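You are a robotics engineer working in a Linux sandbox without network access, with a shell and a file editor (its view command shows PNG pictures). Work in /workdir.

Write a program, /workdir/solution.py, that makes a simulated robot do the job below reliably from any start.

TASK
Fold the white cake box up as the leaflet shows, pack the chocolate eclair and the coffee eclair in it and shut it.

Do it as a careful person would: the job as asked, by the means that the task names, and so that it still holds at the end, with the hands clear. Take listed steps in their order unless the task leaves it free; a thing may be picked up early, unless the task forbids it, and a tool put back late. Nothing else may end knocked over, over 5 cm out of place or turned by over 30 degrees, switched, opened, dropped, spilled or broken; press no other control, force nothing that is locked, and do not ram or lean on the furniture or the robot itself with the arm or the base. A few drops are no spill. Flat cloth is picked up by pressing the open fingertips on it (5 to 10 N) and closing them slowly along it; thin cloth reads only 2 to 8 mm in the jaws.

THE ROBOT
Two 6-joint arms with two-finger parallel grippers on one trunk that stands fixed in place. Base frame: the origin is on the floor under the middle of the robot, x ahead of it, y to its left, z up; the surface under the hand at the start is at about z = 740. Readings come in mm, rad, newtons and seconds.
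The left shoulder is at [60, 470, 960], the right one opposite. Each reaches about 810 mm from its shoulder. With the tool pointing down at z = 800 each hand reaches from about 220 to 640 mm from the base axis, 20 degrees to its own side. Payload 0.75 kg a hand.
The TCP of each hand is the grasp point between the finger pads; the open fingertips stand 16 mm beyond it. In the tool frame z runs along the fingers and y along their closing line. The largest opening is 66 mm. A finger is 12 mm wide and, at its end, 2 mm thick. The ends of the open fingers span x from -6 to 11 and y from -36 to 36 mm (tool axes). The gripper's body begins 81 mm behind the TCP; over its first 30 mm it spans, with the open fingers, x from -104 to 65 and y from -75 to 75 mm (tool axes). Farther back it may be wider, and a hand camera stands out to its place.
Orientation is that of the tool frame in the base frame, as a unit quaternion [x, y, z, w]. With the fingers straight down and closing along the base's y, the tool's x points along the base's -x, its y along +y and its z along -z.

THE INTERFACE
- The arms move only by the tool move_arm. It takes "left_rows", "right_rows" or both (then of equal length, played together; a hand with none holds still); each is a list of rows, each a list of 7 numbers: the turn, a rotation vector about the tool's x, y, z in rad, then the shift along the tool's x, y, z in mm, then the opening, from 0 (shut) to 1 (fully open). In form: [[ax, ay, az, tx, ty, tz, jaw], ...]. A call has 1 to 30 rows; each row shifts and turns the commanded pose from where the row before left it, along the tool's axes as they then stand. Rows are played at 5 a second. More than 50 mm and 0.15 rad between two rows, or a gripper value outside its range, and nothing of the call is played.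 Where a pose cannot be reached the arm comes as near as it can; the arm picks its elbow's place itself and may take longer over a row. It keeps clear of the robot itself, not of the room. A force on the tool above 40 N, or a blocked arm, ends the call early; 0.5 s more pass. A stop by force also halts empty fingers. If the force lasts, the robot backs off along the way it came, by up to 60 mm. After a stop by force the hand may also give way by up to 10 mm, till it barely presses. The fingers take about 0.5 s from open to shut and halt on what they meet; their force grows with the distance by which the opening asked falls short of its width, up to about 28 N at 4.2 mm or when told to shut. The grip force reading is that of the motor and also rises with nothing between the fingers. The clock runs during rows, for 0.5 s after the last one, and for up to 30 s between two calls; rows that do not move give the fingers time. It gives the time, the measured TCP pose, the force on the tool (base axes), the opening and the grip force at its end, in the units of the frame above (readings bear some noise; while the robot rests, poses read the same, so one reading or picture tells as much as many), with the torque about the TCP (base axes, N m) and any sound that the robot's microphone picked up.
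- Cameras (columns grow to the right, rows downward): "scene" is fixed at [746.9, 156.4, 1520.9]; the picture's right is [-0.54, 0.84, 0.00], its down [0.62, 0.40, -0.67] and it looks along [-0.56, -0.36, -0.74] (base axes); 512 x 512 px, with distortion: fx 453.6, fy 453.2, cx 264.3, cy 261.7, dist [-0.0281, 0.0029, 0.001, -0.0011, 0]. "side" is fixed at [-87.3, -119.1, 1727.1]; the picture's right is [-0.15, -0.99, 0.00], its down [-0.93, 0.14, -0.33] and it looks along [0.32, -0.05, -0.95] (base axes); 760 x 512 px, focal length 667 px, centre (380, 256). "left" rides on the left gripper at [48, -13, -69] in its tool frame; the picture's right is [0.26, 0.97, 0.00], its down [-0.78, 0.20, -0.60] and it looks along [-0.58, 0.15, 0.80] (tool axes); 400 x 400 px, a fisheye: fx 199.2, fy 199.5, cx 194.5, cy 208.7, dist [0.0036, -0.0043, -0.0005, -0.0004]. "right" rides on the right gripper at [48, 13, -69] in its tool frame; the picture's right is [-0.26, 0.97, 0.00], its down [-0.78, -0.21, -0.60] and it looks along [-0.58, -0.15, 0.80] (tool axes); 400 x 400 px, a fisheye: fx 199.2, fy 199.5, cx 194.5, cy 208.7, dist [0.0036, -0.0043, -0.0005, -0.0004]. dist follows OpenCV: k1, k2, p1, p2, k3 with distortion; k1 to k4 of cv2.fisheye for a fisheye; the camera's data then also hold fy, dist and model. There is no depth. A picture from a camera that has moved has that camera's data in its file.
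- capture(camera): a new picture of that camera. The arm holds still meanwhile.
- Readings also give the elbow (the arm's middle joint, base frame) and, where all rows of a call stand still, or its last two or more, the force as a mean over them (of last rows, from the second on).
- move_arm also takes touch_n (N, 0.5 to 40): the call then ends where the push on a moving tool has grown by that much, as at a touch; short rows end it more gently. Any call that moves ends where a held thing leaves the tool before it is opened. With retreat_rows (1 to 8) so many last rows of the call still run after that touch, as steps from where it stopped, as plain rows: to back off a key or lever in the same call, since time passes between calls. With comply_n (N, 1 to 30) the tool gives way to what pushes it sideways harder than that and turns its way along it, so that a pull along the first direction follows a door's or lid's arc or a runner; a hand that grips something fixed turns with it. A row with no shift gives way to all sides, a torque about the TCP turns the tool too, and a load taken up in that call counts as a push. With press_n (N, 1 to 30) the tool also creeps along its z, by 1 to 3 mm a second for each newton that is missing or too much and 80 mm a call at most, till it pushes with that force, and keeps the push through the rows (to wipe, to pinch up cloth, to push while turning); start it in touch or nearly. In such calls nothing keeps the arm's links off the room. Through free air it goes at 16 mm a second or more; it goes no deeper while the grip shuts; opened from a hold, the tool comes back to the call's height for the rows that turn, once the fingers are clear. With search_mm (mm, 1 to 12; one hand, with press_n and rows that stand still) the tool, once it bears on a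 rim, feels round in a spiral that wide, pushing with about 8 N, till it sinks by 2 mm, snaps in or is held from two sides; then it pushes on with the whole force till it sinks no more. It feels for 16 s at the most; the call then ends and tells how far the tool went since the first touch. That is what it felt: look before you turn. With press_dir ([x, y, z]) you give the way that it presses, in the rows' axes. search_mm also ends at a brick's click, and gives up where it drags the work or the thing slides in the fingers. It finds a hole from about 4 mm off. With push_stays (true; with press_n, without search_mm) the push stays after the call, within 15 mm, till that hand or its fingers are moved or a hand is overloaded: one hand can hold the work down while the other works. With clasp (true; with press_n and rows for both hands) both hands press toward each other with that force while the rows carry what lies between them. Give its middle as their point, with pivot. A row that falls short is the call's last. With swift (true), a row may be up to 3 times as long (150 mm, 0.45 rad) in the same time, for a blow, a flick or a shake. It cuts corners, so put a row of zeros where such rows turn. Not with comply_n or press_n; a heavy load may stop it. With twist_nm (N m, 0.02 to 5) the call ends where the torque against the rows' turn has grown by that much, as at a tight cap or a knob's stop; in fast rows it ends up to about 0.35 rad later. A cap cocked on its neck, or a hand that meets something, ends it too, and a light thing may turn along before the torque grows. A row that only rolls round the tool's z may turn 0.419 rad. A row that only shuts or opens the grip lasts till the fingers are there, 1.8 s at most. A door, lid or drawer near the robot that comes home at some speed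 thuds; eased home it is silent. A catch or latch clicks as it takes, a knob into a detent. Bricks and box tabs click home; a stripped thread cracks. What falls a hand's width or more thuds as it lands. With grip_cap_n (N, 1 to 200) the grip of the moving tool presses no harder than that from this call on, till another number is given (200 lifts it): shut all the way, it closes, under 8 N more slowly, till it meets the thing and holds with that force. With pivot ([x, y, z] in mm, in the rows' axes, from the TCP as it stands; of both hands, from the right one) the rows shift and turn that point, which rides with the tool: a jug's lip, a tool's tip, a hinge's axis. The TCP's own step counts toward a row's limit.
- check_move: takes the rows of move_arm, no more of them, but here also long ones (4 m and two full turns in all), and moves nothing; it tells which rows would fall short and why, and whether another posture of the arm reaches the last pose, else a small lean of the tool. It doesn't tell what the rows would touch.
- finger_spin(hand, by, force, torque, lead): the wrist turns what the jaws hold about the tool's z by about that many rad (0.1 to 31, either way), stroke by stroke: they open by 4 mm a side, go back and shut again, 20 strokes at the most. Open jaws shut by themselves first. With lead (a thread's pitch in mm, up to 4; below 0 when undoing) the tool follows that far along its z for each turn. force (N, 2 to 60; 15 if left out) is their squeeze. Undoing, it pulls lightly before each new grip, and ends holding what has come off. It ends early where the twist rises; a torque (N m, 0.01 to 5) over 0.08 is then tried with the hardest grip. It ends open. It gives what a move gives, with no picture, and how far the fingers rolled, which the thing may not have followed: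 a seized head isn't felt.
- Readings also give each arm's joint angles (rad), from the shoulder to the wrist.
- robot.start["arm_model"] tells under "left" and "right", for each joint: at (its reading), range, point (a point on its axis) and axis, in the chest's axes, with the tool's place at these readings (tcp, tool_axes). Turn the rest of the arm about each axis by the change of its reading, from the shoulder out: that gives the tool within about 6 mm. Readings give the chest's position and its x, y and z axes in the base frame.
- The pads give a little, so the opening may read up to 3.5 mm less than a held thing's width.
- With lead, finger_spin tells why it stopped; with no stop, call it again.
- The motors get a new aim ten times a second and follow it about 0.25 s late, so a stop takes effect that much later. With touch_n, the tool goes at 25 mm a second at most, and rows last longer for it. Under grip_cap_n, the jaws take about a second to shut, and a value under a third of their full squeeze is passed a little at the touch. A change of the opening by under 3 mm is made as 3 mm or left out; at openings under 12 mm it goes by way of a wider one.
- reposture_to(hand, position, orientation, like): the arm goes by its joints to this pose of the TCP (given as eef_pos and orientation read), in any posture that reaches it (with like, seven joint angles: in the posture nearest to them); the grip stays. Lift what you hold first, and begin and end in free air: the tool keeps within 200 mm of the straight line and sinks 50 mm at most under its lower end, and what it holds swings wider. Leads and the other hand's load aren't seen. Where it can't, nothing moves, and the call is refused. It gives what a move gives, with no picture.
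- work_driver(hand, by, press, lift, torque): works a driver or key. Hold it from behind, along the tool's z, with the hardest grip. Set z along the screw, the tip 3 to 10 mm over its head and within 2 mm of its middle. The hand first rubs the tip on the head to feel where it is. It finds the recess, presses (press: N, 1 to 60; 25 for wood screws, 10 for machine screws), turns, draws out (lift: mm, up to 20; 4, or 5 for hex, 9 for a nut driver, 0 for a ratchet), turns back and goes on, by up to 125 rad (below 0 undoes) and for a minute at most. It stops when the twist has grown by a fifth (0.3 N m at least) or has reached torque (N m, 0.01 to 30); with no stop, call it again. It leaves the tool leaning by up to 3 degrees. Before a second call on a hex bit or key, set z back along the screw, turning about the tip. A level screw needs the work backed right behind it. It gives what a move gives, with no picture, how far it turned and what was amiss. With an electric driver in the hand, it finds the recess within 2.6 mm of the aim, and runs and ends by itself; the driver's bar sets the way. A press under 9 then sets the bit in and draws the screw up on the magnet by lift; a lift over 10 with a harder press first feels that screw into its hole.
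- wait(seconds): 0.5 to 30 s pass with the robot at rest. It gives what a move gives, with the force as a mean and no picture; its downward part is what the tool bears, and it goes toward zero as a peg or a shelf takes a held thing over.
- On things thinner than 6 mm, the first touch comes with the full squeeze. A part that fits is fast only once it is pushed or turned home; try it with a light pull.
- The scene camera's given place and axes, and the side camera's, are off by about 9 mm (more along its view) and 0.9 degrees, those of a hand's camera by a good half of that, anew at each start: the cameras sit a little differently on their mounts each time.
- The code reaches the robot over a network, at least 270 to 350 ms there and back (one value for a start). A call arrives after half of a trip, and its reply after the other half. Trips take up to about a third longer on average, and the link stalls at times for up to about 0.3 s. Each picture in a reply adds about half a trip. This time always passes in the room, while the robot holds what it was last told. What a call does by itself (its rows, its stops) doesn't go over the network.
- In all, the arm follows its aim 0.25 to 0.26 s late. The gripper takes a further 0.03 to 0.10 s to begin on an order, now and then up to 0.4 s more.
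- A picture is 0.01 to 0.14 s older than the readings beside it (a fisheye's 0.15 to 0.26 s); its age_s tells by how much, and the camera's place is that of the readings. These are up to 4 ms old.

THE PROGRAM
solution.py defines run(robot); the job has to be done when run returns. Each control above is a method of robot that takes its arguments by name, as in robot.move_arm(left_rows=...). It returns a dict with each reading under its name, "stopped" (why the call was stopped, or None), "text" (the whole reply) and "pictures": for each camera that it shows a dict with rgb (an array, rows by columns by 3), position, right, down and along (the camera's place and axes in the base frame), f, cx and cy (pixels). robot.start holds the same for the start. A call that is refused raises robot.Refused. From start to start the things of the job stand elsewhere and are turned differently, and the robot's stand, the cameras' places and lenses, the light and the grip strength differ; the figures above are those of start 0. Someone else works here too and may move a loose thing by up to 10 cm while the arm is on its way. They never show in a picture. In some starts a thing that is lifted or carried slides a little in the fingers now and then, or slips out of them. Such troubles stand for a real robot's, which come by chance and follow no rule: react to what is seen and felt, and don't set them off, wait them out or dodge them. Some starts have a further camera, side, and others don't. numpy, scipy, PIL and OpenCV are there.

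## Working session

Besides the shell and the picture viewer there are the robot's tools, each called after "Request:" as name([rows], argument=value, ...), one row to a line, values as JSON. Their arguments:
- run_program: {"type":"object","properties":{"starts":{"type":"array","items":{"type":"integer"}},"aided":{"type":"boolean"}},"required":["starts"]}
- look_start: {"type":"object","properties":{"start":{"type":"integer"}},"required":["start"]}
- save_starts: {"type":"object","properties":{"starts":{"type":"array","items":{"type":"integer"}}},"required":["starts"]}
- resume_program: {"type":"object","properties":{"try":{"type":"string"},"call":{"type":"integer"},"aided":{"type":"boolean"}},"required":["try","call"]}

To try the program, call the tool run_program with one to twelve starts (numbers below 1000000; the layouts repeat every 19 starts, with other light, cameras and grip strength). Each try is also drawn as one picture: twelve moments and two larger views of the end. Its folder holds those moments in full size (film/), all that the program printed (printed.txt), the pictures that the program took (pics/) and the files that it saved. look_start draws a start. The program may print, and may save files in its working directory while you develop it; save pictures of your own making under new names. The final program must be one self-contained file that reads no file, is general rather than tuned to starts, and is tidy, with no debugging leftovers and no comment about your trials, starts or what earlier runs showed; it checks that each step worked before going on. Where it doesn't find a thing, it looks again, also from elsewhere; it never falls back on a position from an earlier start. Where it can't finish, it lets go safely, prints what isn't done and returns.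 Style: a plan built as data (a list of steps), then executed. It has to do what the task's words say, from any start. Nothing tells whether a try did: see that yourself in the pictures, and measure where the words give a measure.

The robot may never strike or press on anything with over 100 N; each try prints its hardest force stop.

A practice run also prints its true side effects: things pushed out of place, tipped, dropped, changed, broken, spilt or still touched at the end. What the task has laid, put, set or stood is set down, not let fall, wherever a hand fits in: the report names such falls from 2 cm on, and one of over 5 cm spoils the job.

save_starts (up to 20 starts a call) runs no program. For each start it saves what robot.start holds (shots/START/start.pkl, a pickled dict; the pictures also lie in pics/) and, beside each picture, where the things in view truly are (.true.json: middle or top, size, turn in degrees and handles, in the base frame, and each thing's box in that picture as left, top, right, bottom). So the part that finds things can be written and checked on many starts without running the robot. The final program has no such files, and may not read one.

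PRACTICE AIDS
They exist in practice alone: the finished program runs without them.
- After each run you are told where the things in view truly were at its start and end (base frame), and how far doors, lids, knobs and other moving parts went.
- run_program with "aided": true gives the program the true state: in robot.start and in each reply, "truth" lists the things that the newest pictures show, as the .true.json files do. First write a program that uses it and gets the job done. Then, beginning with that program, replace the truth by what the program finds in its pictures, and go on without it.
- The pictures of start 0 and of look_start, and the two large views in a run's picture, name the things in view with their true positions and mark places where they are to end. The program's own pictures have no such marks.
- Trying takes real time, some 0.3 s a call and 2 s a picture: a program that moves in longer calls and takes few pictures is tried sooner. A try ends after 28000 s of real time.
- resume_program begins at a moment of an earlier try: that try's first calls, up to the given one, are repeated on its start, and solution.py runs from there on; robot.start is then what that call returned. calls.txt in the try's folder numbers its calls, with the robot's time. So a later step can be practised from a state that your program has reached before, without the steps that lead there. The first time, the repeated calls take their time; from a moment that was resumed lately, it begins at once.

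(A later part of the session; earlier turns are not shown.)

```bash
cd /workdir/dev && cat job.py && cat calib.py cam.py
```

```text
# ---------------------------------------------------------------- the workplace

PARK = {"left": pose(down(), [280, 470, 1000]), "right": pose(down(), [280, -470, 1000])}
LOOKOUTS = [PARK, {"left": pose(down(-40), [300, 250, 1020]), "right": pose(down(30), [300, -260, 1020])},
            {"left": pose(down(-90), [400, 330, 1040]), "right": pose(down(90), [380, -480, 1040])}]
# Views of the flat blank: the point looked at, the hand's yaw and lean, and the camera's distance.
CALIBRATION_VIEWS = {
    "right": [((60, -30), 0, (-25, 10), 290), ((20, -20), 50, (-10, 10), 300), ((20, -110), -40, (-15, 10), 250),
              ((0, -120), 90, (0, 25), 250), ((70, -90), 0, (10, 0), 200), ((20, 70), -80, (0, 10), 250)],
    "left": [((0, 110), -90, (0, -5), 290), ((20, 90), -45, (-10, -20), 260), ((0, 110), -125, (10, -10), 270),
             ((0, 70), -90, (15, -30), 230), ((40, 110), -10, (-10, -25), 240), ((0, 30), 60, (0, -25), 250)]}
# Outermost points of a hand, from its fingertips: fingers, rail, the two cameras and the wrist.
HAND_POINTS = np.array([(x, sign * y, z) for sign in (1, -1) for x, y, z in [
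    (0, 26, 0), (-21, 43, -45), (14, 43, -45), (-28, 75, -97), (28, 75, -97), (-60, 24, -97), (-85, 24, -97),
    (-108, 24, -97), (61, 28, -82), (-108, 24, -140), (-45, 45, -230), (45, 45, -230)]], float)
USUAL_PLACE = np.array([385.0, -190.0, 0.0])
HOVER = 115.0
UNSURE = 8.0


def lack(margin, wanted):
    """0 with the wanted margin to spare, 1 with none, and more beyond."""
    return (max(0.0, wanted - margin) / wanted) ** 2


class Bench(Rig):
    """The robot at the table, with what it knows of the box, the leaflet and the tray."""

    def __init__(self, robot):
        super().__init__(robot)
        self.fixed = {name: camera_pose(picture) for name, picture in robot.start["pictures"].items()
                      if name not in HANDS}
        self.box = self.leaflet = self.tray = self.holder = self.seen_from = None
        self.calibrated, self.packed = False, []

    # Looking

    def view(self, camera, doubt=None):
        picture = self.call("capture", camera=camera)["pictures"][camera]
        if camera in HANDS:
            view = View(picture, self.arms[camera].camera(), doubt or (0.003, 1.0))
        else:
            view = View(picture, self.fixed[camera], doubt or (0.002, 2.0))
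        view.clear = view.outside([body for hand, arm in self.arms.items()
                                   for body in arm.bodies()[:2 if hand == camera else None]])
        return view

    def observe(self, *hands):
        """Updates the belief about the box from these hands' cameras and the fixed ones."""
        views, fits = [self.view(camera) for camera in (*hands, *self.fixed)], []
        for reach, doubt in ((20.0, 0.0), (120.0, UNSURE)):
            for outcome in ({}, *self.box.outcomes):
                box = self.box.supposing(outcome, doubt)
                fits.append((*track_box([copy(view) for view in views], box, reach), box))
            found, wanted, box = max(fits, key=lambda fit: fit[0] - 0.4 * fit[1])
            if found > 0.66 * wanted + 10:
                break
        if found < 0.45 * wanted + 15:
            raise Blocked("the box does not look as expected")
        box.doubts = {name: min(doubt, 3.0) for name, doubt in box.doubts.items()}
        self.box = box

    def inspect(self, hand, T, gap=None):
        """Hovers over a pose in the box frame and looks at the box from there."""
        arm = self.arms[hand]
        for _ in range(3):
            goal = arm.within_reach(self.world(at_height(T, self.headroom(hand))))
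            distance, angle = apart(goal, arm.aim)
            if self.seen_from == hand and distance < 20 and angle < 0.3:
                return
            self.travel(hand, goal, gap, self.headroom(hand), rest=3)
            self.observe(hand)
            self.seen_from = hand

    # Moving in the box frame

    def world(self, stop):
        B = on_table(self.box.place)
        return (B @ stop[0], stop[1]) if isinstance(stop, tuple) else B @ stop

    def where(self, hand):
        return inv(on_table(self.box.place)) @ self.arms[hand].aim

    def move(self, hand, *stops, **options):
        self.seen_from = None
        self.go(hand, *map(self.world, stops), **options)

    def trace(self, hand, course, **options):
        self.seen_from = None
        self.play({hand: [self.world(goal) for goal in course]}, **options)

    def bear(self, hand, force, rest=None):
        """Sets the hand's push (box frame), and lets it build up or fade for so many rows."""
        self.arms[hand].push = turn_z(self.box.place[2]) @ force
        if rest:
            self.go(hand, self.arms[hand].aim, rest=rest)

    def headroom(self, hand):
        """How high the fingertips travel; the right hand's way leads over the lid."""
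        if self.box is None or hand == "left":
            return HOVER
        return max(HOVER, self.box.rim()[:, 2].max() - TABLE + 45)

    def park(self, hand):
        if self.holder and self.holder[0] == hand:
            self.bear(hand, 0 * Z, rest=2)
            self.holder = None
        if apart(self.arms[hand].aim, PARK[hand])[0] > 15 or self.arms[hand].adrift:
            self.travel(hand, PARK[hand], SPAN, self.headroom(hand))

    def hold(self, holder):
        """Pins the box's floor to the table with the open fingertips of one hand; None lets it go."""
        if self.holder is holder:
            return
        if self.holder:
            self.park(self.holder[0])
        if holder:
            hand, T = holder
            self.park(other(hand))
            self.inspect(hand, T, 50)
            self.move(hand, (at_height(T, 13), 50), step=18, rest=0)
            self.move(hand, T, step=4, rest=0)
            self.holder = holder
            self.bear(hand, -19 * Z, rest=3)

    def back_off(self):
        """Takes the pushes off, opens the jaws a little and draws both hands away."""
        self.holder = None
        for hand, arm in self.arms.items():
            arm.push, arm.trim = 0 * Z, np.zeros(6)
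            if arm.aim[2, 3] < TABLE + self.headroom(hand) - 5:
                here = arm.within_reach(arm.tip())
                self.go(hand, (here, min(SPAN, arm.width + 12)), rest=4)
                self.go(hand, arm.within_reach(here @ pose(p=[0, 0, -50])), step=12)
            self.park(hand)

    # Choosing where the box lies

    def room(self, points):
        """How far the nearest of the points stays from the leaflet and from the tray with its eclairs."""
        x, y, z = apply(inv(on_table(self.leaflet)), points).T
        board = np.max([LEAFLET_LEAN * z - x, np.abs(y) - LEAFLET_HALF, z - LEAFLET_TOP], 0)
        x, y, z = apply(inv(on_table(self.tray)), points).T
        tray = np.max([np.abs(x) - TRAY_HALF[0], np.abs(y) - TRAY_HALF[1], z - 27], 0)
        return board.min(), tray.min()

    def strain(self, hand, T):
        """How ill a pose suits an arm: by its reach, its joints' ranges, its own stand and its wrist's dead point."""
        arm = self.arms[hand]
        q, reach = arm.joints_for(T), REACH - np.linalg.norm(arm.stretch(T))
        if q is None:
            return 10 + max(0.0, -reach)
        C = forward(hand, q)
        stand = apply(C, [0, 0, -94])[0] - 238 - 20 * abs(C[0, 1]) + 0.4 * max(0.0, C[2, 3] - TABLE - 30)
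        return max(lack(reach, 25), lack(stand, 16), lack(np.degrees(np.minimum(q - Q_LOW, Q_HIGH - q).min()) - 2, 8),
                   0.8 * lack(np.degrees(abs(q[4])), 18))

    def trouble(self, place, poses, rim=np.zeros((1, 3))):
        """How ill a place of the box suits some poses of the hands and the box's rim (both in the box frame)."""
        B = on_table(place)
        points = np.concatenate([apply(B @ T, HAND_POINTS) for _, T in poses])
        parts = [self.strain(hand, B @ T) for hand, T in poses]
        parts += [lack(min(self.room(points)), 18), lack(min(self.room(apply(B, rim))) - 3, 14)]
        return max(parts) + 0.2 * np.mean(parts)

    def best_place(self, poses, next_poses, rim):
        def cost(place):
            now = self.trouble(place, poses, rim)
            usual = (((place - USUAL_PLACE) / [250, 300, 60]) ** 2).sum()
            return now + usual + 0.2 * (min(1.5, self.trouble(place, next_poses, rim)) if now < 2 else 1.5)

        places = np.array(list(product(range(345, 440, 15), range(-320, -90, 22), range(-24, 19, 6))), float)
        place = min(places, key=cost)
        return min(place + np.array(list(product((-6, 0, 6), (-9, 0, 9), (-2.5, 0, 2.5)))), key=cost)

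    def make_room(self, poses, next_poses):
        """Moves the box, if the hands could not well take these poses where it lies."""
        rim = apply(inv(on_table(self.box.place)), self.box.rim())[::3]
        if self.trouble(self.box.place, poses) < 0.45:
            return
        place = self.best_place(poses, next_poses or poses, rim)
        for _ in range(3):
            if self.trouble(self.box.place, poses) < max(0.45, self.trouble(place, poses) + 0.3):
                return
            self.hold(None)
            self.park("left")
            (self.carry if self.box.angles["far side"] > 70 else self.drag)(on_table(place))

    def drag(self, goal):
        """Slides the blank along the table under the fingertips."""
        grip = pose(down(), [0, -50, BOARD])
        self.inspect("right", grip, SPAN)
        self.move("right", (grip, SPAN), step=12, rest=0)
        self.bear("right", -12 * Z, rest=2)
        self.go("right", goal @ grip, step=8, turn=0.03, rest=2)
        self.box.place = place_of(self.arms["right"].tip() @ inv(grip))
        self.bear("right", 0 * Z, rest=1)
        self.inspect("right", grip)

    def carry(self, goal):
        """Slides the box along the table by its far side wall."""
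        grip = pose(down(90), [82.5, 0, 28])
        self.inspect("right", grip, 30)
        self.move("right", (at_height(grip, 70), 30), rest=0)
        self.move("right", grip, step=14)
        self.settle("right")
        self.move("right", (grip, 0), rest=4, grip_cap_n=20)
        self.go("right", goal @ grip, step=10, turn=0.04, rest=2)
        self.settle("right")
        self.box.place = place_of(self.arms["right"].tip() @ inv(grip))
        self.go("right", (goal @ grip, 30), rest=2)
        self.inspect("right", grip)


def other(hand):
    return HANDS[1 - HANDS.index(hand)]


# ---------------------------------------------------------------- finding the things and calibrating


def sight_blank(view, place, reach):
    """Finds the flat blank in one view: its place as seen, the camera in the box frame and the information on that."""
    box = Box(place)
    shift_box([view], box, reach, max(reach / 6, min(reach / 3, 12.0)))
    information = fit_box([view], box, (12, 6, 3, 2), play=(60.0, 60.0, 10.0))
    found, wanted = support(view, box)
    if found > 0.65 * wanted + 15:
        return box.place, inv(view.T @ on_table(box.place)), information
    return None


def look_round(bench):
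    """Finds the blank, the leaflet and the tray from afar; returns the fixed cameras' poses in the box frame."""
    for lookout in LOOKOUTS:
        bench.box = bench.leaflet = bench.tray = None
        for hand in HANDS:
            bench.travel(hand, lookout[hand], SPAN, rest=3)
        views = {name: bench.view(name, (0.08, 20.0) if name in HANDS else (0.02, 10.0))
                 for name in (*bench.fixed, *HANDS)}
        sightings = {name: sight_blank(view, USUAL_PLACE, 230.0) for name, view in views.items()}
        sightings = {name: sighting for name, sighting in sightings.items() if sighting}
        if not sightings:
            continue
        bench.box = Box(next(iter(sightings.values()))[0])
        for name, (_, camera, _) in sightings.items():
            views[name].T = inv(on_table(bench.box.place) @ camera)
        seated = [views[name] for name in sightings]
        (bench.leaflet, leaflet), (bench.tray, tray) = find_leaflet(seated, bench.box), find_tray(seated, bench.box)
        if leaflet > 30 and tray > 0.25:
            return {name: sightings[name][1] for name in bench.fixed if name in sightings}
    raise Blocked("the blank, the leaflet or the tray is not in sight")


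def calibration_pose(bench, hand, point, yaw, lean, distance):
    """The pose nearest to the wanted one that the arm takes easily, well clear of the leaflet."""
    R, camera = down(yaw, lean), inv(TIP) @ MOUNT[hand]
    T = pose(R, apply(on_table(bench.box.place), [*point, 0]) - R @ apply(camera, Z * distance))
    T = at_height(T, max(T[2, 3], TABLE + 80))
    for shift in sorted(product(range(-180, 121, 12), range(-240, 241, 20), (0, 25, 50)), key=np.linalg.norm):
        if bench.strain(hand, shifted(T, shift)) < 0.3 and bench.room(apply(shifted(T, shift), HAND_POINTS))[0] > 45:
            return shifted(T, shift)
    return PARK[hand]


def survey(bench):
    """Finds the things, and calibrates both arms and all cameras on the flat blank."""
    fixed = look_round(bench)
    mounts, shots = {}, []
    for hand in HANDS[::-1]:
        for way in CALIBRATION_VIEWS[hand]:
            bench.travel(hand, calibration_pose(bench, hand, *way), SPAN, 75, rest=3)
            shots.append((hand, bench.arms[hand].q, bench.view(hand, (0.08, 20.0))))
        bench.park(hand)
        mounts[hand] = fit_mount(hand, [view.picture for name, _, view in shots if name == hand])
    arms, place = {hand: (np.zeros(6), MOUNT[hand] @ twist(mounts[hand][0])) for hand in HANDS}, bench.box.place
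    for reach in (70.0, 24.0, 12.0):
        sightings = []
        for hand, q, view in shots:
            view.T = inv(forward(hand, q + arms[hand][0]) @ arms[hand][1])
            sighting = sight_blank(view, place, reach)
            sightings += [(hand, q, *sighting[1:])] if sighting else []
        if len({hand for hand, *_ in sightings}) < 2:
            raise Blocked("a hand's camera did not see the blank")
        arms, place = calibrate(mounts, sightings, place)
    if min(sum(name == hand for name, *_ in sightings) for hand in HANDS) < 4:
        raise Blocked("a hand's camera saw too little of the blank")
    for hand, arm in bench.arms.items():
        arm.offsets, arm.mount = arms[hand]
        arm.rebase()
    change = on_table(place) @ inv(on_table(bench.box.place))
    bench.leaflet, bench.tray = (place_of(change @ on_table(thing)) for thing in (bench.leaflet, bench.tray))
    bench.fixed = {name: on_table(place) @ camera for name, camera in fixed.items()}
    bench.box = Box(place)
    bench.observe()
    if np.linalg.norm(bench.box.place - place) > 6:
        raise Blocked("the blank was moved meanwhile")
    bench.calibrated = True


# ---------------------------------------------------------------- calibration

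MOUNT_SPREAD = np.array([0.005, 0.005, 0.006, 3.5, 3.5, 7.0])
OFFSET_SPREAD = np.radians([1.2, 1.2, 1.5, 2.5, 2.5, 2.5])
JOINT_NOISE = np.radians([0.1, 0.12, 0.15, 0.2, 0.2, 0.25])


def finger_edges():
    """Points on the open fingers' silhouette near their tips (tool frame), with the edge's way and its outside."""
    rows, gap = [], SPAN / 2 + 0.2
    for flip in np.array([[1, 1, 1], [1, -1, 1]]):
        for t in np.linspace(0.2, 0.8, 5):
            rows.append(flip * [[8.85 - 9.65 * t, gap, 16], [1, 0, 0], [0, -1, 0.3]])
        for t in np.linspace(4, 44, 11):
            rows.append(flip * [[-0.8 - 0.36 * t, gap + 0.1 * t, 16 - t], [-0.36, 0.1, -1], [-0.3, -1, 0]])
        for t in np.linspace(3, 30, 10):
            rows.append(flip * [[8.85 + 0.206 * t, gap + 2.15 + 0.417 * t, 16 - t], [0.206, 0.417, -1], [1, 0.3, 0.5]])
    return np.moveaxis(np.array(rows), 1, 0)


def fit_mount(hand, pictures):
    """The camera's seat on the hand as the open fingers' outline tells it: a twist and its information."""
    greys = [cv2.GaussianBlur(picture["rgb"].max(2).astype("f4"), (0, 0), 0.6) for picture in pictures]
    points, ways, outward = finger_edges()
    x = np.zeros(6)

    def misses(x):
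        px = project(pictures[0], apply(inv(MOUNT[hand] @ twist(x)), points))
        return np.concatenate([((px - target) * normal).sum(1) * found for target, found in edges])

    for reach in (24, 14, 8, 4, 2, 2):
        T = inv(MOUNT[hand] @ twist(x))
        px, normal = project(pictures[0], apply(T, points)), normals(pictures[0], T, points, ways)
        normal *= np.sign(((project(pictures[0], apply(T, points + outward)) - px) * normal).sum(1))[:, None]
        s, edges = np.arange(-reach - 1.5, reach + 1.6, 0.25), []
        for grey in greys:
            v = sample(grey, px[:, None] + normal[:, None] * s[None, :, None])
            offset, height = best_step((v[:, 12:] - v[:, :-12]) * (v[:, :-12] < 100), s[6:-6])
            edges.append((px + normal * offset[:, None], height > 40))
        for _ in range(4):
            weight = 1.5 / (1 + (misses(x) / max(0.6, reach / 3)) ** 2) / max(1.0, reach / 3) / len(greys) ** 0.5
            x, H = solve(lambda x: np.r_[misses(x) * weight, x / MOUNT_SPREAD], x, TWIST_STEPS, 1)
    return x, H


def root(H):
    values, vectors = np.linalg.eigh(H)
    return (vectors * np.sqrt(np.maximum(values, 0))).T


def calibrate(mounts, sightings, place):
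    """Joint offsets and camera seats of both arms, and the blank's place, from views of the flat blank.

    mounts: hand -> (twist, information); sightings: (hand, joint angles, camera in the box frame, information)."""
    terms = []
    for hand, q, camera, H in sightings:
        C = forward(hand, q) @ MOUNT[hand]
        G = np.column_stack([untwist(inv(forward(hand, q + e * 1e-4) @ MOUNT[hand]) @ C) / 1e-4 for e in np.eye(6)])
        covariance = np.linalg.inv(H) * 2 + (G * JOINT_NOISE ** 2) @ G.T
        terms.append((12 * HANDS.index(hand), hand, q, camera, root(np.linalg.inv(covariance))))
    start = np.concatenate([np.r_[np.zeros(6), mounts[hand][0]] for hand in HANDS] + [place])
    seats = [root(mounts[hand][1]) for hand in HANDS]
    steps = np.r_[np.tile(np.r_[[1e-4] * 6, TWIST_STEPS], 2), [1e-2] * 3]

    def misses(x):
        return np.array([weight @ untwist(inv(forward(hand, q + x[i:i + 6]) @ MOUNT[hand] @ twist(x[i + 6:i + 12]))
                                          @ on_table(x[24:]) @ camera) for i, hand, q, camera, weight in terms])

    def residuals(x):
        out = [(x - start)[24:] / [40, 40, 4], (misses(x) * trust).ravel()]
        for i, seat in zip((0, 12), seats):
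            out += [x[i:i + 6] / OFFSET_SPREAD, seat @ (x - start)[i + 6:i + 12]]
        return np.concatenate(out)

    x = start
    for scale in (100, 50, 25, 15, 10, 7, 5, 5):
        trust = (1 + (misses(x) ** 2).sum(1, keepdims=True) / scale ** 2) ** -0.5
        x, _ = solve(residuals, x, steps, 1)
    return {hand: (x[i:i + 6], MOUNT[hand] @ twist(x[i + 6:i + 12])) for i, hand in zip((0, 12), HANDS)}, x[24:]


def camera_pose(picture):
    R = np.array([picture["right"], picture["down"], picture["along"]], float).T
    u, _, vt = np.linalg.svd(R)
    return pose(u @ vt, picture["position"])


def project(picture, points):
    """Pixels of points given in the camera's own frame."""
    x, y, z = np.moveaxis(np.asarray(points, float), -1, 0)
    k = picture.get("dist", np.zeros(5))
    if picture.get("model") == "fisheye":
        r = np.maximum(np.hypot(x, y), 1e-9)
        t = np.arctan2(r, z)
        t2 = np.minimum(t, 1.5) ** 2
        s = t * (1 + t2 * (k[0] + t2 * (k[1] + t2 * (k[2] + t2 * k[3])))) / r
        a, b = x * s, y * s
    else:
        z = np.maximum(z, 1e-3)
        x, y = np.clip(x / z, -1.5, 1.5), np.clip(y / z, -1.5, 1.5)
        r2 = x * x + y * y
        s = 1 + r2 * (k[0] + r2 * (k[1] + r2 * k[4]))
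        a = x * s + 2 * k[2] * x * y + k[3] * (r2 + 2 * x * x)
        b = y * s + k[2] * (r2 + 2 * y * y) + 2 * k[3] * x * y
    return np.stack([picture["cx"] + picture["f"] * a, picture["cy"] + picture.get("fy", picture["f"]) * b], -1)


def rays(picture, pixels):
    """Unit rays in the camera's own frame."""
    pixels = np.asarray(pixels, float).reshape(-1, 1, 2)
    K = np.array([[picture["f"], 0, picture["cx"]], [0, picture.get("fy", picture["f"]), picture["cy"]], [0, 0, 1]])
    k = np.asarray(picture.get("dist", np.zeros(5)), float)
    if picture.get("model") == "fisheye":
        flat = cv2.fisheye.undistortPoints(pixels, K, k)
    else:
        flat = cv2.undistortPoints(pixels, K, k)
    d = np.column_stack([flat.reshape(-1, 2), np.ones(len(flat))])
    return d / np.linalg.norm(d, axis=1, keepdims=True)
```

```bash
cd /workdir/dev && cat ops.py
```

```text
# ---------------------------------------------------------------- standing a wall up with one hand


class Wall:
    """A wall that the right hand folds up alone, one finger on the floor inside it and one outside.

    Its frame lies on the crease, with x outward. bend is how far the hand tilts with the wall in its jaws."""

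    def __init__(self, name, u, v, heading, height, yaw, bend):
        self.name, self.height, self.yaw, self.bend = name, height, yaw, bend
        self.frame = pose(turn_z(heading), [u, v, 0])

    def astride(self, tilt, gap, inset, z=BOARD, jaws=None):
        """The inner finger stands inset before the crease, and the outer one gap from it, tilt degrees up."""
        T = self.frame @ by_finger(down(self.yaw, (tilt, 0)), (-inset, 0, z), np.sign(self.yaw), gap)
        return T, gap if jaws is None else jaws

    def gripped(self, tilt, radius, gap=0):
        """The wall is in the jaws, radius from the crease, and leans inward by tilt."""
        return self.frame @ pose(rot(-Y * np.radians(tilt)), Z * BOARD / 2) @ pose(down(self.yaw), Z * radius), gap

    def squeezed(self, angle, squeeze=2.0):
        """The inner finger stands well inside, and the outer one bends the wall over to the angle."""
        c, s = np.cos(np.radians(angle)), np.sin(np.radians(angle))
        x, z = 46 + 31 * c + 1.5 * s, 31 * s - 1.5 * c - 1.5
        return self.astride(np.degrees(np.arctan2(z, x)), np.hypot(x, z), 46, jaws=np.hypot(x, z) - squeeze)

    def lookout(self):
        return self.astride(0, 60, 20)[0]

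    def poses(self):
        goals = [self.astride(-3, min(SPAN, self.height + 17), 11), self.astride(20, 50, 4), self.astride(42, 45, 3),
                 self.gripped(0, 12), self.gripped(self.bend, 18)]
        return [("right", T) for T, _ in goals]


def land(bench, wall, tilt, gap, inset, push, z=BOARD):
    bench.move("right", wall.astride(tilt, gap, inset, 60), rest=0)
    bench.move("right", wall.astride(tilt, gap, inset, z + 9), step=14)
    bench.settle("right")
    bench.move("right", wall.astride(tilt, gap, inset, z), step=3, rest=0)
    bench.bear("right", -push * Z, rest=3)


def let_wall_go(bench, wall, tilt, gap, inset):
    here = bench.where("right")
    bench.bear("right", 0 * Z)
    bench.move("right", here, here, wall.astride(tilt, gap, inset, 5), wall.astride(0, gap, inset, 25), rest=0)


def lift_edge(bench, wall, angle, attempt):
    """Slides the outer finger up to the flat wall's edge, squeezes, pulls and tilts, which starts the crease."""
    wide = min(SPAN, wall.height + 17)
    inset, jaws = wide - wall.height, wall.height + 4
    tilt = (-2.1, -2.9, -1.3)[attempt % 3] + 0.6 * min(angle, 3)
    top = 37 if wall.name == "top" else 29
    bench.box.expect(wall.name, 14, 10)
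    land(bench, wall, -6, wide, inset - 7, 4, 0.105 * wide)
    bench.move("right", wall.astride(-6, wide, inset + 3, 0.105 * wide), step=2)
    bench.move("right", wall.astride(tilt, wide, inset + 3), turn=0.03, rest=0)
    bench.bear("right", -21 * Z - 4 * wall.frame[:3, 0], rest=3)
    bench.bear("right", -21 * Z - 9 * wall.frame[:3, 0])
    bench.move("right", wall.astride(tilt, wide - 3, inset + 1, jaws=jaws), rest=4, grip_cap_n=13)
    bench.move("right", wall.astride(19, wide - 5, inset, jaws=jaws), turn=0.05, rest=2)
    bench.move("right", wall.astride(top, wide - 6, inset + 2, jaws=jaws), turn=0.03, rest=18)
    let_wall_go(bench, wall, top, wide, inset + 2)


def lift_further(bench, wall, angle):
    """With the inner finger in the crease, swings the wall higher by its edge."""
    gap = 4 + wall.height * np.cos(np.radians(angle)) + (1.5 - 0.087 * wall.height) * np.sin(np.radians(angle))
    wide = min(SPAN, gap + 12)
    bench.box.expect(wall.name, angle + 12, 12)
    land(bench, wall, 0, wide, 4, 14)
    bench.move("right", wall.astride(0, gap, 4, jaws=gap - 9), rest=5, grip_cap_n=12)
    gap = bench.arms["right"].width - 2.5
    bench.move("right", wall.astride(42, gap, 3, jaws=gap - 9), turn=0.05, rest=28)
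    let_wall_go(bench, wall, 42, wide, 3)


def bend_in_jaws(bench, wall, angle):
    """Shuts the jaws on the half-raised wall and holds it beyond upright, since card springs back."""
    gap = wall.height * np.cos(np.radians(min(angle, 80))) + 14
    bench.box.expect(wall.name, 0.6 * (88 + wall.bend), 14)
    bench.move("right", wall.astride(0, gap, 3, 60), rest=0)
    bench.move("right", wall.astride(0, gap, 3, 9), step=14)
    bench.move("right", wall.astride(0, 3, 3, 11, jaws=0), step=1.5, rest=3, grip_cap_n=28)
    radius = max(18.0, bench.arms["right"].tip()[2, 3] - TABLE)
    bench.bear("right", -3 * Z)
    bench.trace("right", [wall.gripped(tilt, radius) for tilt in (*np.arange(0, wall.bend, 3.5), wall.bend)], rest=2)
    bench.wait(9)
    bench.bear("right", 0 * Z)
    bench.move("right", *[wall.gripped(tilt, radius) for tilt in np.linspace(wall.bend, 0, 9)])
    bench.move("right", wall.gripped(0, radius, 30), wall.gripped(0, 70, 30), rest=0)


def bend_flat(bench, wall):
    """Lays the wall nearly flat on the panel it hangs on, so that it springs back to upright."""
    bench.box.expect(wall.name, 88, 12)
    bench.move("right", wall.astride(15, SPAN, 36, 60), rest=0)
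    bench.move("right", wall.astride(15, SPAN, 36, 12), step=14)
    bench.settle("right")
    bench.move("right", wall.astride(15, SPAN, 46, 10), wall.astride(15, SPAN, 46), step=4, rest=0)
    bench.bear("right", -22 * Z, rest=3)
    bench.move("right", wall.astride(20, 62, 46), rest=0, grip_cap_n=28)
    bench.trace("right", [wall.squeezed(angle) for angle in range(80, 169, 4)], rest=3)
    bench.wait(8)
    bench.move("right", *[wall.squeezed(angle, 0) for angle in range(168, 100, -12)], rest=0)
    here = bench.where("right")
    bench.bear("right", 0 * Z)
    bench.move("right", here, here, wall.astride(25, SPAN, 46, 8), wall.astride(15, SPAN, 46, 70), rest=0)


def raise_wall(bench, attempt, wall):
    """One stage of standing a wall up, chosen by how far up it is."""
    bench.park("left")
    bench.inspect("right", wall.lookout(), SPAN)
    angle = max(0.0, bench.box.angles[wall.name])
    if angle < 13:
        lift_edge(bench, wall, angle, attempt)
    elif angle < 39:
        lift_further(bench, wall, angle)
    elif angle > 58 and "wing" in wall.name:
        bend_flat(bench, wall)
    else:
        bend_in_jaws(bench, wall, angle)
    bench.inspect("right", wall.lookout(), SPAN)


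# ---------------------------------------------------------------- the ears


class Ear:
    """An ear of a standing side wall, swung inward between the half-open fingers of one hand."""

    def __init__(self, name, hand, lean, gap):
        self.name, self.hand, self.lean, self.gap = name, hand, lean, gap
        self.corner = np.array([1 if "far" in name else -1, 1 if "front" in name else -1, 0])

    def axes(self, angle):
        """The ear's direction from its crease, and the way it is pushed."""
        c, s = np.cos(np.radians(angle)), np.sin(np.radians(angle))
        return self.corner * [-s, c, 0], self.corner * [-c, -s, 0]

    def forked(self, angle, z=17.0, play=0.0, splay=1.8):
        along, push = self.axes(angle)
        R = down(self.corner[0] * self.corner[1] * (angle - 90), self.lean)
        point = self.corner * [81.5 + splay, 83.3, 0] + Z * z + 44 * along - (BOARD / 2 + play) * push
        return by_finger(R, point, -np.sign(R[:, 1] @ push), self.gap), self.gap

    def prodded(self, angle, z=32.0, play=0.0):
        along, push = self.axes(angle)
        return pose(down(0, (0, 18)), self.corner * [82.5, 83.3, 0] + Z * z + 40 * along - (9 + play) * push), 0

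    def poses(self):
        return [(self.hand, self.forked(angle)[0]) for angle in (0, 45, 90, 132)]


def fold_ear(bench, attempt, ear):
    hand, loose = ear.hand, ear.gap / 2
    bench.inspect(hand, ear.forked(0)[0], ear.gap)
    first = float(np.clip(bench.box.angles[ear.name], 0, 80))
    bench.box.expect(ear.name, 74, 25)
    splay = 47 * np.cos(np.radians(bench.box.angles[ear.name.split()[0] + " side"]))
    bench.move(hand, ear.forked(first, 87, loose - BOARD / 2, splay), rest=0)
    bench.move(hand, ear.forked(first, 58, loose - BOARD / 2, splay), step=14)
    bench.settle(hand)
    bench.move(hand, ear.forked(first, 40, loose - BOARD / 2, splay), ear.forked(first, 17, loose / 2), step=8)
    bench.trace(hand, [ear.forked(angle) for angle in np.arange(first, 136, 3)])
    bench.wait(8)
    bench.trace(hand, [ear.forked(angle, 17, loose * min(1, (135 - angle) / 30)) for angle in range(135, 80, -6)])
    bench.move(hand, ear.forked(81, 75, loose), step=14, rest=0)
    bench.inspect(hand, ear.forked(90)[0])


def overfold_ears(bench, attempt, ears):
    """Bends the back ears far in, so that they stand square and leave the back wall room."""
    bench.inspect("right", ears[0].prodded(70)[0], 0)
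    for ear in ears:
        bench.box.expect(ear.name, 90, 6)
        bench.move("right", ear.prodded(66, 100, 5), rest=0)
        bench.move("right", ear.prodded(66, 32, 5), step=14)
        bench.trace("right", [ear.prodded(angle) for angle in range(70, 156, 5)], rest=25)
        bench.trace("right", [ear.prodded(angle) for angle in range(150, 69, -10)])
        bench.move("right", ear.prodded(70, 100), rest=0)
    bench.inspect("right", ears[-1].prodded(70)[0])


# ---------------------------------------------------------------- the front wall


def on_inner(front, inner, gap, off=0.0):
    """The inner wall is between the left hand's jaws."""
    frame = panel_poses({"front": front, "top": inner})["inner"]
    return frame @ pose(rot(-X * np.pi / 2) @ down(0, (15, 0)), [-8, 164 + off, BOARD / 2]), gap


def lift_front(bench, attempt):
    """Lifts the front wall by the inner wall till it stays off the table, so that a finger fits under it."""
    bench.inspect("left", on_inner(0, 60, 0, 20)[0], 34)
    front, inner = max(0.0, bench.box.angles["front"]), bench.box.angles["top"]
    bench.box.expect("front", 22, 12)
    bench.box.expect("top", inner, 8)
    bench.move("left", on_inner(front, inner, 34, 55), rest=0)
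    bench.move("left", on_inner(front, inner, 34), step=12)
    bench.settle("left")
    bench.move("left", on_inner(front, inner, 0), rest=3, grip_cap_n=28)
    arc = [on_inner(front + (45 - front) * t, inner + (52 - inner) * t, 0) for t in np.linspace(0, 1, 21)]
    bench.follow("left", [bench.world(goal) for goal in arc])
    bench.wait(7)
    bench.move("left", on_inner(35, 55, 0), on_inner(26, inner, 0), step=3, rest=0)
    bench.move("left", on_inner(26, inner, 34), on_inner(26, inner, 34, 55), rest=0)
    bench.inspect("left", scoop(170, 0)[0], SPAN)


def scoop(v, z, tilt=45, gap=SPAN, lean=0):
    """The left hand, aslant, with its lower finger at a point before the front wall and the other over it."""
    return by_finger(down(0, (lean, -tilt)), (-12, v, z), 1, gap), gap


def on_front(angle):
    c, s = np.cos(np.radians(angle)), np.sin(np.radians(angle))
    return scoop(86.6 + 38 * c + 1.5 * s, max(4.5, 1.5 + 38 * s - 1.5 * c), np.interp(angle, (50, 82), (45, 62)))


ROLL = [(93.4, 39, 65, 43, 0), (97.6, 37, 44, 38, 0), (94.2, 35.7, 29, 39, 2), (90.2, 31, 19, 38, 6),
        (88.5, 24, 16, 35, 10), (88, 19, 14, 29, 14), (88, 17, 10, 18, 18), (88, 17, 6, 11, 22)]
PINCH = pose(down(0, (27, 0)), [-22, 82.5, 15])


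def on_roll(u, v, z, lean=(-18, 20)):
    return pose(down(-90, lean), [u, v, z]), 0


def press_roll(bench, u, v, lean, force):
    bench.move("right", on_roll(u, v, 68, lean), step=12, grip_cap_n=200)
    bench.settle("right")
    bench.move("right", on_roll(u, v, 54, lean), step=2.5, rest=0)
    bench.bear("right", -force * Z, rest=16)
    bench.bear("right", 0 * Z, rest=3)
    bench.move("right", on_roll(u, v, 75, lean), step=12, rest=0)


def roll_front(bench, attempt):
    """Swings the front wall up, rolls the inner wall over the ears and presses its tabs into their slots."""
    bench.inspect("left", scoop(170, 0)[0], SPAN)
    front, clicks = bench.box.angles["front"], bench.clicks
    first = max(5.0, front - 14)
    v, z = 99 + 49 * np.cos(np.radians(front)), max(4.5, 38 * np.sin(np.radians(first)))
    for name, angle, doubt in (("front", 50, 20), ("top", 70, 25), ("inner", 0, 0)):
        bench.box.expect(name, angle, doubt)
    bench.move("left", scoop(v + 45, z + 45), rest=0, grip_cap_n=200)
    bench.move("left", scoop(v + 6, z + 6), step=12)
    bench.settle("left")
    bench.move("left", scoop(v, z), on_front(first), step=3)
    bench.follow("left", [bench.world(on_front(angle)) for angle in np.arange(first, 83, 3)], patience=1)
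    for key in ROLL:
        bench.follow("left", bench.arms["left"].course([bench.world(scoop(*key))], 2, 0.025), patience=1)
    bench.move("left", (PINCH, 8), step=2, turn=0.03, rest=4)
    for name in ("far side", "near side", "far front ear", "near front ear", "front"):
        bench.box.expect(name, 89, 3)
    bench.box.expect("top", 60, 1)
    bench.box.expect("inner", 120, 1)
    bench.bear("right", 0 * Z, rest=2)
    bench.holder = None
    bench.move("right", shifted(bench.where("right"), [0, -20, 70]), rest=0)
    bench.bear("left", -8 * Z, rest=2)
    for v in (80, 78, 82, 76, 80):
        bench.move("right", on_roll(60, 50, 110), rest=3)
        bench.observe("right")
        press_roll(bench, 60, v, (-18, 20), 31)
        if bench.clicks > clicks:
            break
    bench.move("right", on_roll(30, -40, HOVER), rest=0)
    bench.bear("left", 0 * Z, rest=2)
    bench.move("left", (bench.where("left"), 30), rest=3)
    bench.park("left")
    for name, angle, doubt in (("front", 89, 15), ("top", 82, 1), ("inner", 98, 15)):
        bench.box.expect(name, angle, doubt)
    bench.inspect("right", on_roll(0, 80, 0, (0, -4))[0], 0)
    if bench.box.angles["front"] > 80:
        press_roll(bench, 0, 80, (0, -4), 27)
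        bench.box.expect("front", 89, 15)
        bench.inspect("right", on_roll(0, 80, 0, (0, -4))[0])


# ---------------------------------------------------------------- the back wall and the lid


def lid_point(back, lid, length, off):
    """A point so far along the lid from its crease, and so far off its outer face."""
    return apply(panel_poses({"back": back, "lid": lid})["lid"], [0, -135.5 - length, -off])


def behind_lid(back, lid, length, tilt, off, gap=0):
    """The right hand's upper fingertip at a point of the lid's outer face."""
    return by_finger(down(0, (0, tilt)), lid_point(back, lid, length, off), 1, gap), gap


def lid_course(keys, gap, step):
    course = []
    for a, b in zip(np.array(keys, float), np.array(keys[1:], float)):
        distance, angle = apart(behind_lid(*a, gap)[0], behind_lid(*b, gap)[0])
        count = int(max(distance / step, angle / 0.05, 1))
        course += [behind_lid(*(a + (b - a) * k / count), gap) for k in range(1, count + 1)]
    return course


def on_flap(lift, flap, gap, off=0.0):
    """The lid's flap is between the jaws, with the lid lifted by so many degrees."""
    frame = panel_poses({"back": 0.45 * lift, "lid": 0.55 * lift, "flap": flap})["flap"]
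    return frame @ pose(rot(X * np.pi / 2) @ down(), [0, -313.1 - off, BOARD / 2]), gap


def from_behind(v, z, tilt=50, gap=0):
    return pose(down(0, (0, tilt)), [0, v, z]), gap


def lift_lid(bench, attempt):
    """Lifts the lid by its flap till it stays off the table, so that a finger fits under it."""
    flap = bench.box.angles["flap"]
    bench.inspect("right", on_flap(0, 80, 0)[0], 30)
    first = max(0.0, bench.box.angles["back"] + bench.box.angles["lid"])
    bench.box.expect("back", 11, 8)
    bench.box.expect("lid", 6, 8)
    bench.move("right", on_flap(first, flap, 30, 60), rest=0)
    bench.move("right", on_flap(first, flap, 30), step=14)
    bench.settle("right")
    bench.move("right", on_flap(first, flap, 0), rest=3, grip_cap_n=20)
    bench.trace("right", [on_flap(lift, flap, 0) for lift in np.arange(first, 49, 2.5)], rest=30)
    bench.trace("right", [on_flap(lift, flap, 0) for lift in range(45, 20, -3)])
    bench.move("right", on_flap(20, flap, 30), on_flap(20, flap, 30, 60), rest=0)
    bench.inspect("right", from_behind(-340, 0, 20)[0])


BACK_UP = [(3, 7, 128, 50, 2), (25, 25, 115, 62, 2), (45, 28, 70, 62, 2), (70, 28, 40, 60, 2), (92, 32, 30, 55, 1)]


def raise_back(bench, attempt):
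    """Pushes the back wall upright from under the lid."""
    bench.inspect("right", from_behind(-340, 0, 20)[0], 0)
    bench.box.expect("back", 42, 12)
    bench.box.expect("lid", 9, 8)
    bench.move("right", from_behind(-330, 12), rest=0, grip_cap_n=200)
    bench.move("right", from_behind(-262, 12), step=10, rest=0)
    bench.trace("right", lid_course(BACK_UP, 0, 3.5), rest=2)
    bench.wait(8)
    bench.trace("right", lid_course([BACK_UP[-1], (45, 15, 40, 58, 6)], 0, 6), rest=0)
    bench.move("right", from_behind(-300, 80), rest=0)
    bench.inspect("right", from_behind(-300, 0, 20)[0])


def on_corner(lid):
    """The right hand spans the back edge: one finger behind the upright back wall, one on the lid."""
    low, high = np.array([0, -88.3, 42]), lid_point(90, lid, 48, 0)
    _, v, z = high - low
    return pose(down(0, (0, np.degrees(np.arctan2(z, v)))), (low + high) / 2), np.hypot(v, z)


def shoehorn(v, z):
    """The left hand's fingers as a ramp for the flap, their inner corner at a point."""
    return pose(down(90, (0, -17)), [0, v + 4.6, z - 1.4]), 56


BACKSTOP = pose(down(90, (0, -35)), [0, 90, 43])


def shut_lid(bench, attempt):
    """Swings the lid over against the left hand's backing, tucks the flap in and presses the lid home."""
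    bench.park("left")
    bench.inspect("right", from_behind(-300, 0, 20)[0], 64)
    bench.inspect("left", shifted(BACKSTOP, 25 * Y), 56)
    bench.move("left", (shifted(BACKSTOP, [0, 25, 40]), 56), shifted(BACKSTOP, 10 * Y), step=12)
    bench.settle("left")
    bench.move("left", BACKSTOP, step=3)
    back, lid, flap = (bench.box.angles[name] for name in ("back", "lid", "flap"))
    length = next((l for l in range(50, 120, 5) if lid_point(back, lid, l, 18)[2] > 61), 120)
    keys = [(back, lid, length, 60, 18), (back + 3, lid, length, 60, 2), (max(70, back + 6), lid + 8, 40, 55, 2),
            (91, lid + 14, 36, 46, 1), (91, 56, 44, 38, 1), (91, 66, 50, 31, 1)]
    start, gap = behind_lid(*keys[0], 64)
    for name, angle, doubt in (("back", 60, 20), ("lid", 50, 25)):
        bench.box.expect(name, angle, doubt)
    bench.move("right", (shifted(start, [0, -300 - start[1, 3], 25]), gap), rest=0)
    bench.move("right", start, step=14)
    bench.trace("right", lid_course(keys, 64, 2.5), rest=2)
    bench.move("right", on_corner(67), step=2, turn=0.02, rest=3, grip_cap_n=200)
    bench.move("left", shifted(BACKSTOP, [0, 30, 10]), shoehorn(112, 80), step=12)
    bench.settle("left")
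    bench.bear("left", -6 * Y)
    bench.move("left", shoehorn(95, 77), shoehorn(82, 68), shoehorn(69, 62), step=3, rest=2)

    def together(lids, vs, zs):
        bench.play({"left": [bench.world(shoehorn(v, z)) for v, z in zip(vs, zs)],
                    "right": [bench.world(on_corner(angle)) for angle in lids]}, rest=2)

    together(np.linspace(67, 70, 4), [69] * 4, np.linspace(62, 55, 4))
    bench.bear("right", -10 * Z + 3 * Y)
    lids = np.linspace(70, 84, 18)
    together(lids, np.maximum(69, 69 + 1.2 * (lids - 77)), [55] * len(lids))
    bench.bear("left", 0 * Z)
    bench.move("left", shoehorn(100, 66), step=4)
    bench.bear("right", 0 * Z, rest=2)
    bench.move("right", shifted(bench.where("right"), [0, -10, 40]), step=5, rest=0)
    bench.move("right", shifted(bench.where("right"), [0, -120, 40]), rest=0)
    bench.move("left", shoehorn(170, 100), rest=0)
    for name, angle, doubt in (("back", 88, 16), ("lid", 88, 28), ("flap", 88, 3)):
        bench.box.expect(name, angle, doubt)
    for hand in HANDS:
        bench.park(hand)
    bench.wait(5)
    bench.inspect("left", pose(down(-90, (0, -20)), [0, 150, 0]))
    bench.park("left")


# ---------------------------------------------------------------- the eclairs

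SLOTS = [np.array([u, -8.0, BOARD]) for u in (28, -28)]
ECLAIR_GAP = 46.0


def in_box(bench, place):
    """Whether an eclair at this place lies on the box's floor, clear of where the wings and the flap go."""
    corners = apply(inv(on_table(bench.box.place)) @ on_table(place), list(product((-14, 14), (-50, 50), [0])))
    return bool(np.all(np.abs(corners[:, 0]) < 75) and np.all(np.abs(corners[:, 1] + 6) < 76))


def count_packed(bench):
    """Looks into the box and notes the eclairs that lie in it."""
    bench.seen_from = None
    bench.inspect("left", pose(down(-90, (0, -12)), [0, 70, 0]), SPAN)
    view, bench.packed = bench.view("left"), []
    for _ in range(2):
        place, likeness = find_eclair([view], bench.box.place, (64, 48), bench.packed)
        if likeness > 0.4 and in_box(bench, place):
            bench.packed.append(place)


def find_loose_eclair(bench):
    """Looks for an eclair outside the box: over the tray first, then farther round."""
    for offset, reach in (((0, 0), 120), ((0, -130), 130), ((0, 130), 130), ((90, 0), 130), ((0, -260), 130)):
        centre = bench.tray[:2] + offset
        above = pose(down(-60), [max(centre[0] - 20, 260), centre[1], TABLE + 150])
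        bench.travel("left", above, SPAN, HOVER, rest=3)
        place, likeness = find_eclair([bench.view("left")], centre, (reach, reach), bench.packed)
        if likeness > 0.35:
            return place
    raise Blocked("no loose eclair is in sight")


def choose_grasp(bench, place):
    """The hand's pose in the eclair's frame, and the eclair's pose in the box, that suit the arm best."""
    B = on_table(bench.box.place)
    taken = [apply(inv(B), [*packed[:2], TABLE])[0] for packed in bench.packed]
    slots = [max(SLOTS, key=lambda slot: abs(slot[0] - taken[0]))] if taken else SLOTS

    def cost(choice):
        grasp, slot = choice
        u, v, z = apply(slot @ grasp, HAND_POINTS).T
        walls = np.max([z - 54, np.min([78 - np.abs(u), 76 - v, v + 82], 0), v - 92], 0).min()
        pick = on_table(place) @ grasp
        return (bench.strain("left", pick) + bench.strain("left", B @ slot @ grasp) + lack(walls, 8)
                + lack(bench.room(apply(pick, HAND_POINTS))[0], 20) + 4 * grasp[0, 2] ** 2 + grasp[1, 2] ** 2)

    grasps = [pose(down(yaw, lean), Z * (5 + 0.3 * abs(lean[0])))
              for yaw in (90, -90) for lean in product(range(-18, 19, 6), range(-30, 31, 6))]
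    return min(product(grasps, [pose(turn_z(yaw), slot) for slot in slots for yaw in (0, 180)]), key=cost)


def pack_eclair(bench, attempt):
    """Takes one eclair gently by its sides and sets it down in the box."""
    arm = bench.arms["left"]
    bench.park("right")
    place = find_loose_eclair(bench)
    for _ in range(3):
        grasp, slot = choose_grasp(bench, place)
        bench.travel("left", at_height(on_table(place) @ grasp, TABLE + 90), ECLAIR_GAP + 8, HOVER, rest=3)
        seen, likeness = find_eclair([bench.view("left")], place, (24, 24), bench.packed)
        if likeness < 0.35:
            raise Blocked("the eclair is no longer there")
        seen[2] = place[2] + (seen[2] - place[2] + 90) % 180 - 90
        moved, place = np.linalg.norm(seen - place), seen
        if moved < 12:
            break
    on_tray = np.all(np.abs(apply(inv(on_table(bench.tray)), [*place[:2], TABLE])[:2]) < TRAY_HALF)
    pick = shifted(on_table(place) @ grasp, Z * (4 if on_tray else 0))
    bench.go("left", (shifted(pick, 35 * Z), ECLAIR_GAP + 8), step=14)
    bench.settle("left")
    bench.go("left", pick, step=6)
    bench.settle("left")
    bench.go("left", (pick, 0), rest=8, grip_cap_n=4)
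    if not 18 < arm.width < 40:
        raise Blocked("the jaws missed the eclair")
    put = slot @ grasp
    bench.go("left", shifted(pick, 72 * Z), step=10, rest=0, patience=0)
    bench.travel("left", bench.world(shifted(put, 70 * Z)), height=0)
    bench.move("left", shifted(put, 20 * Z), step=10, patience=0)
    bench.settle("left")
    bench.move("left", shifted(put, 1 * Z), step=4, rest=2, patience=0)
    bench.move("left", (bench.where("left"), ECLAIR_GAP), rest=4)
    bench.move("left", shifted(put, 70 * Z), step=10, rest=0)
    count_packed(bench)
```

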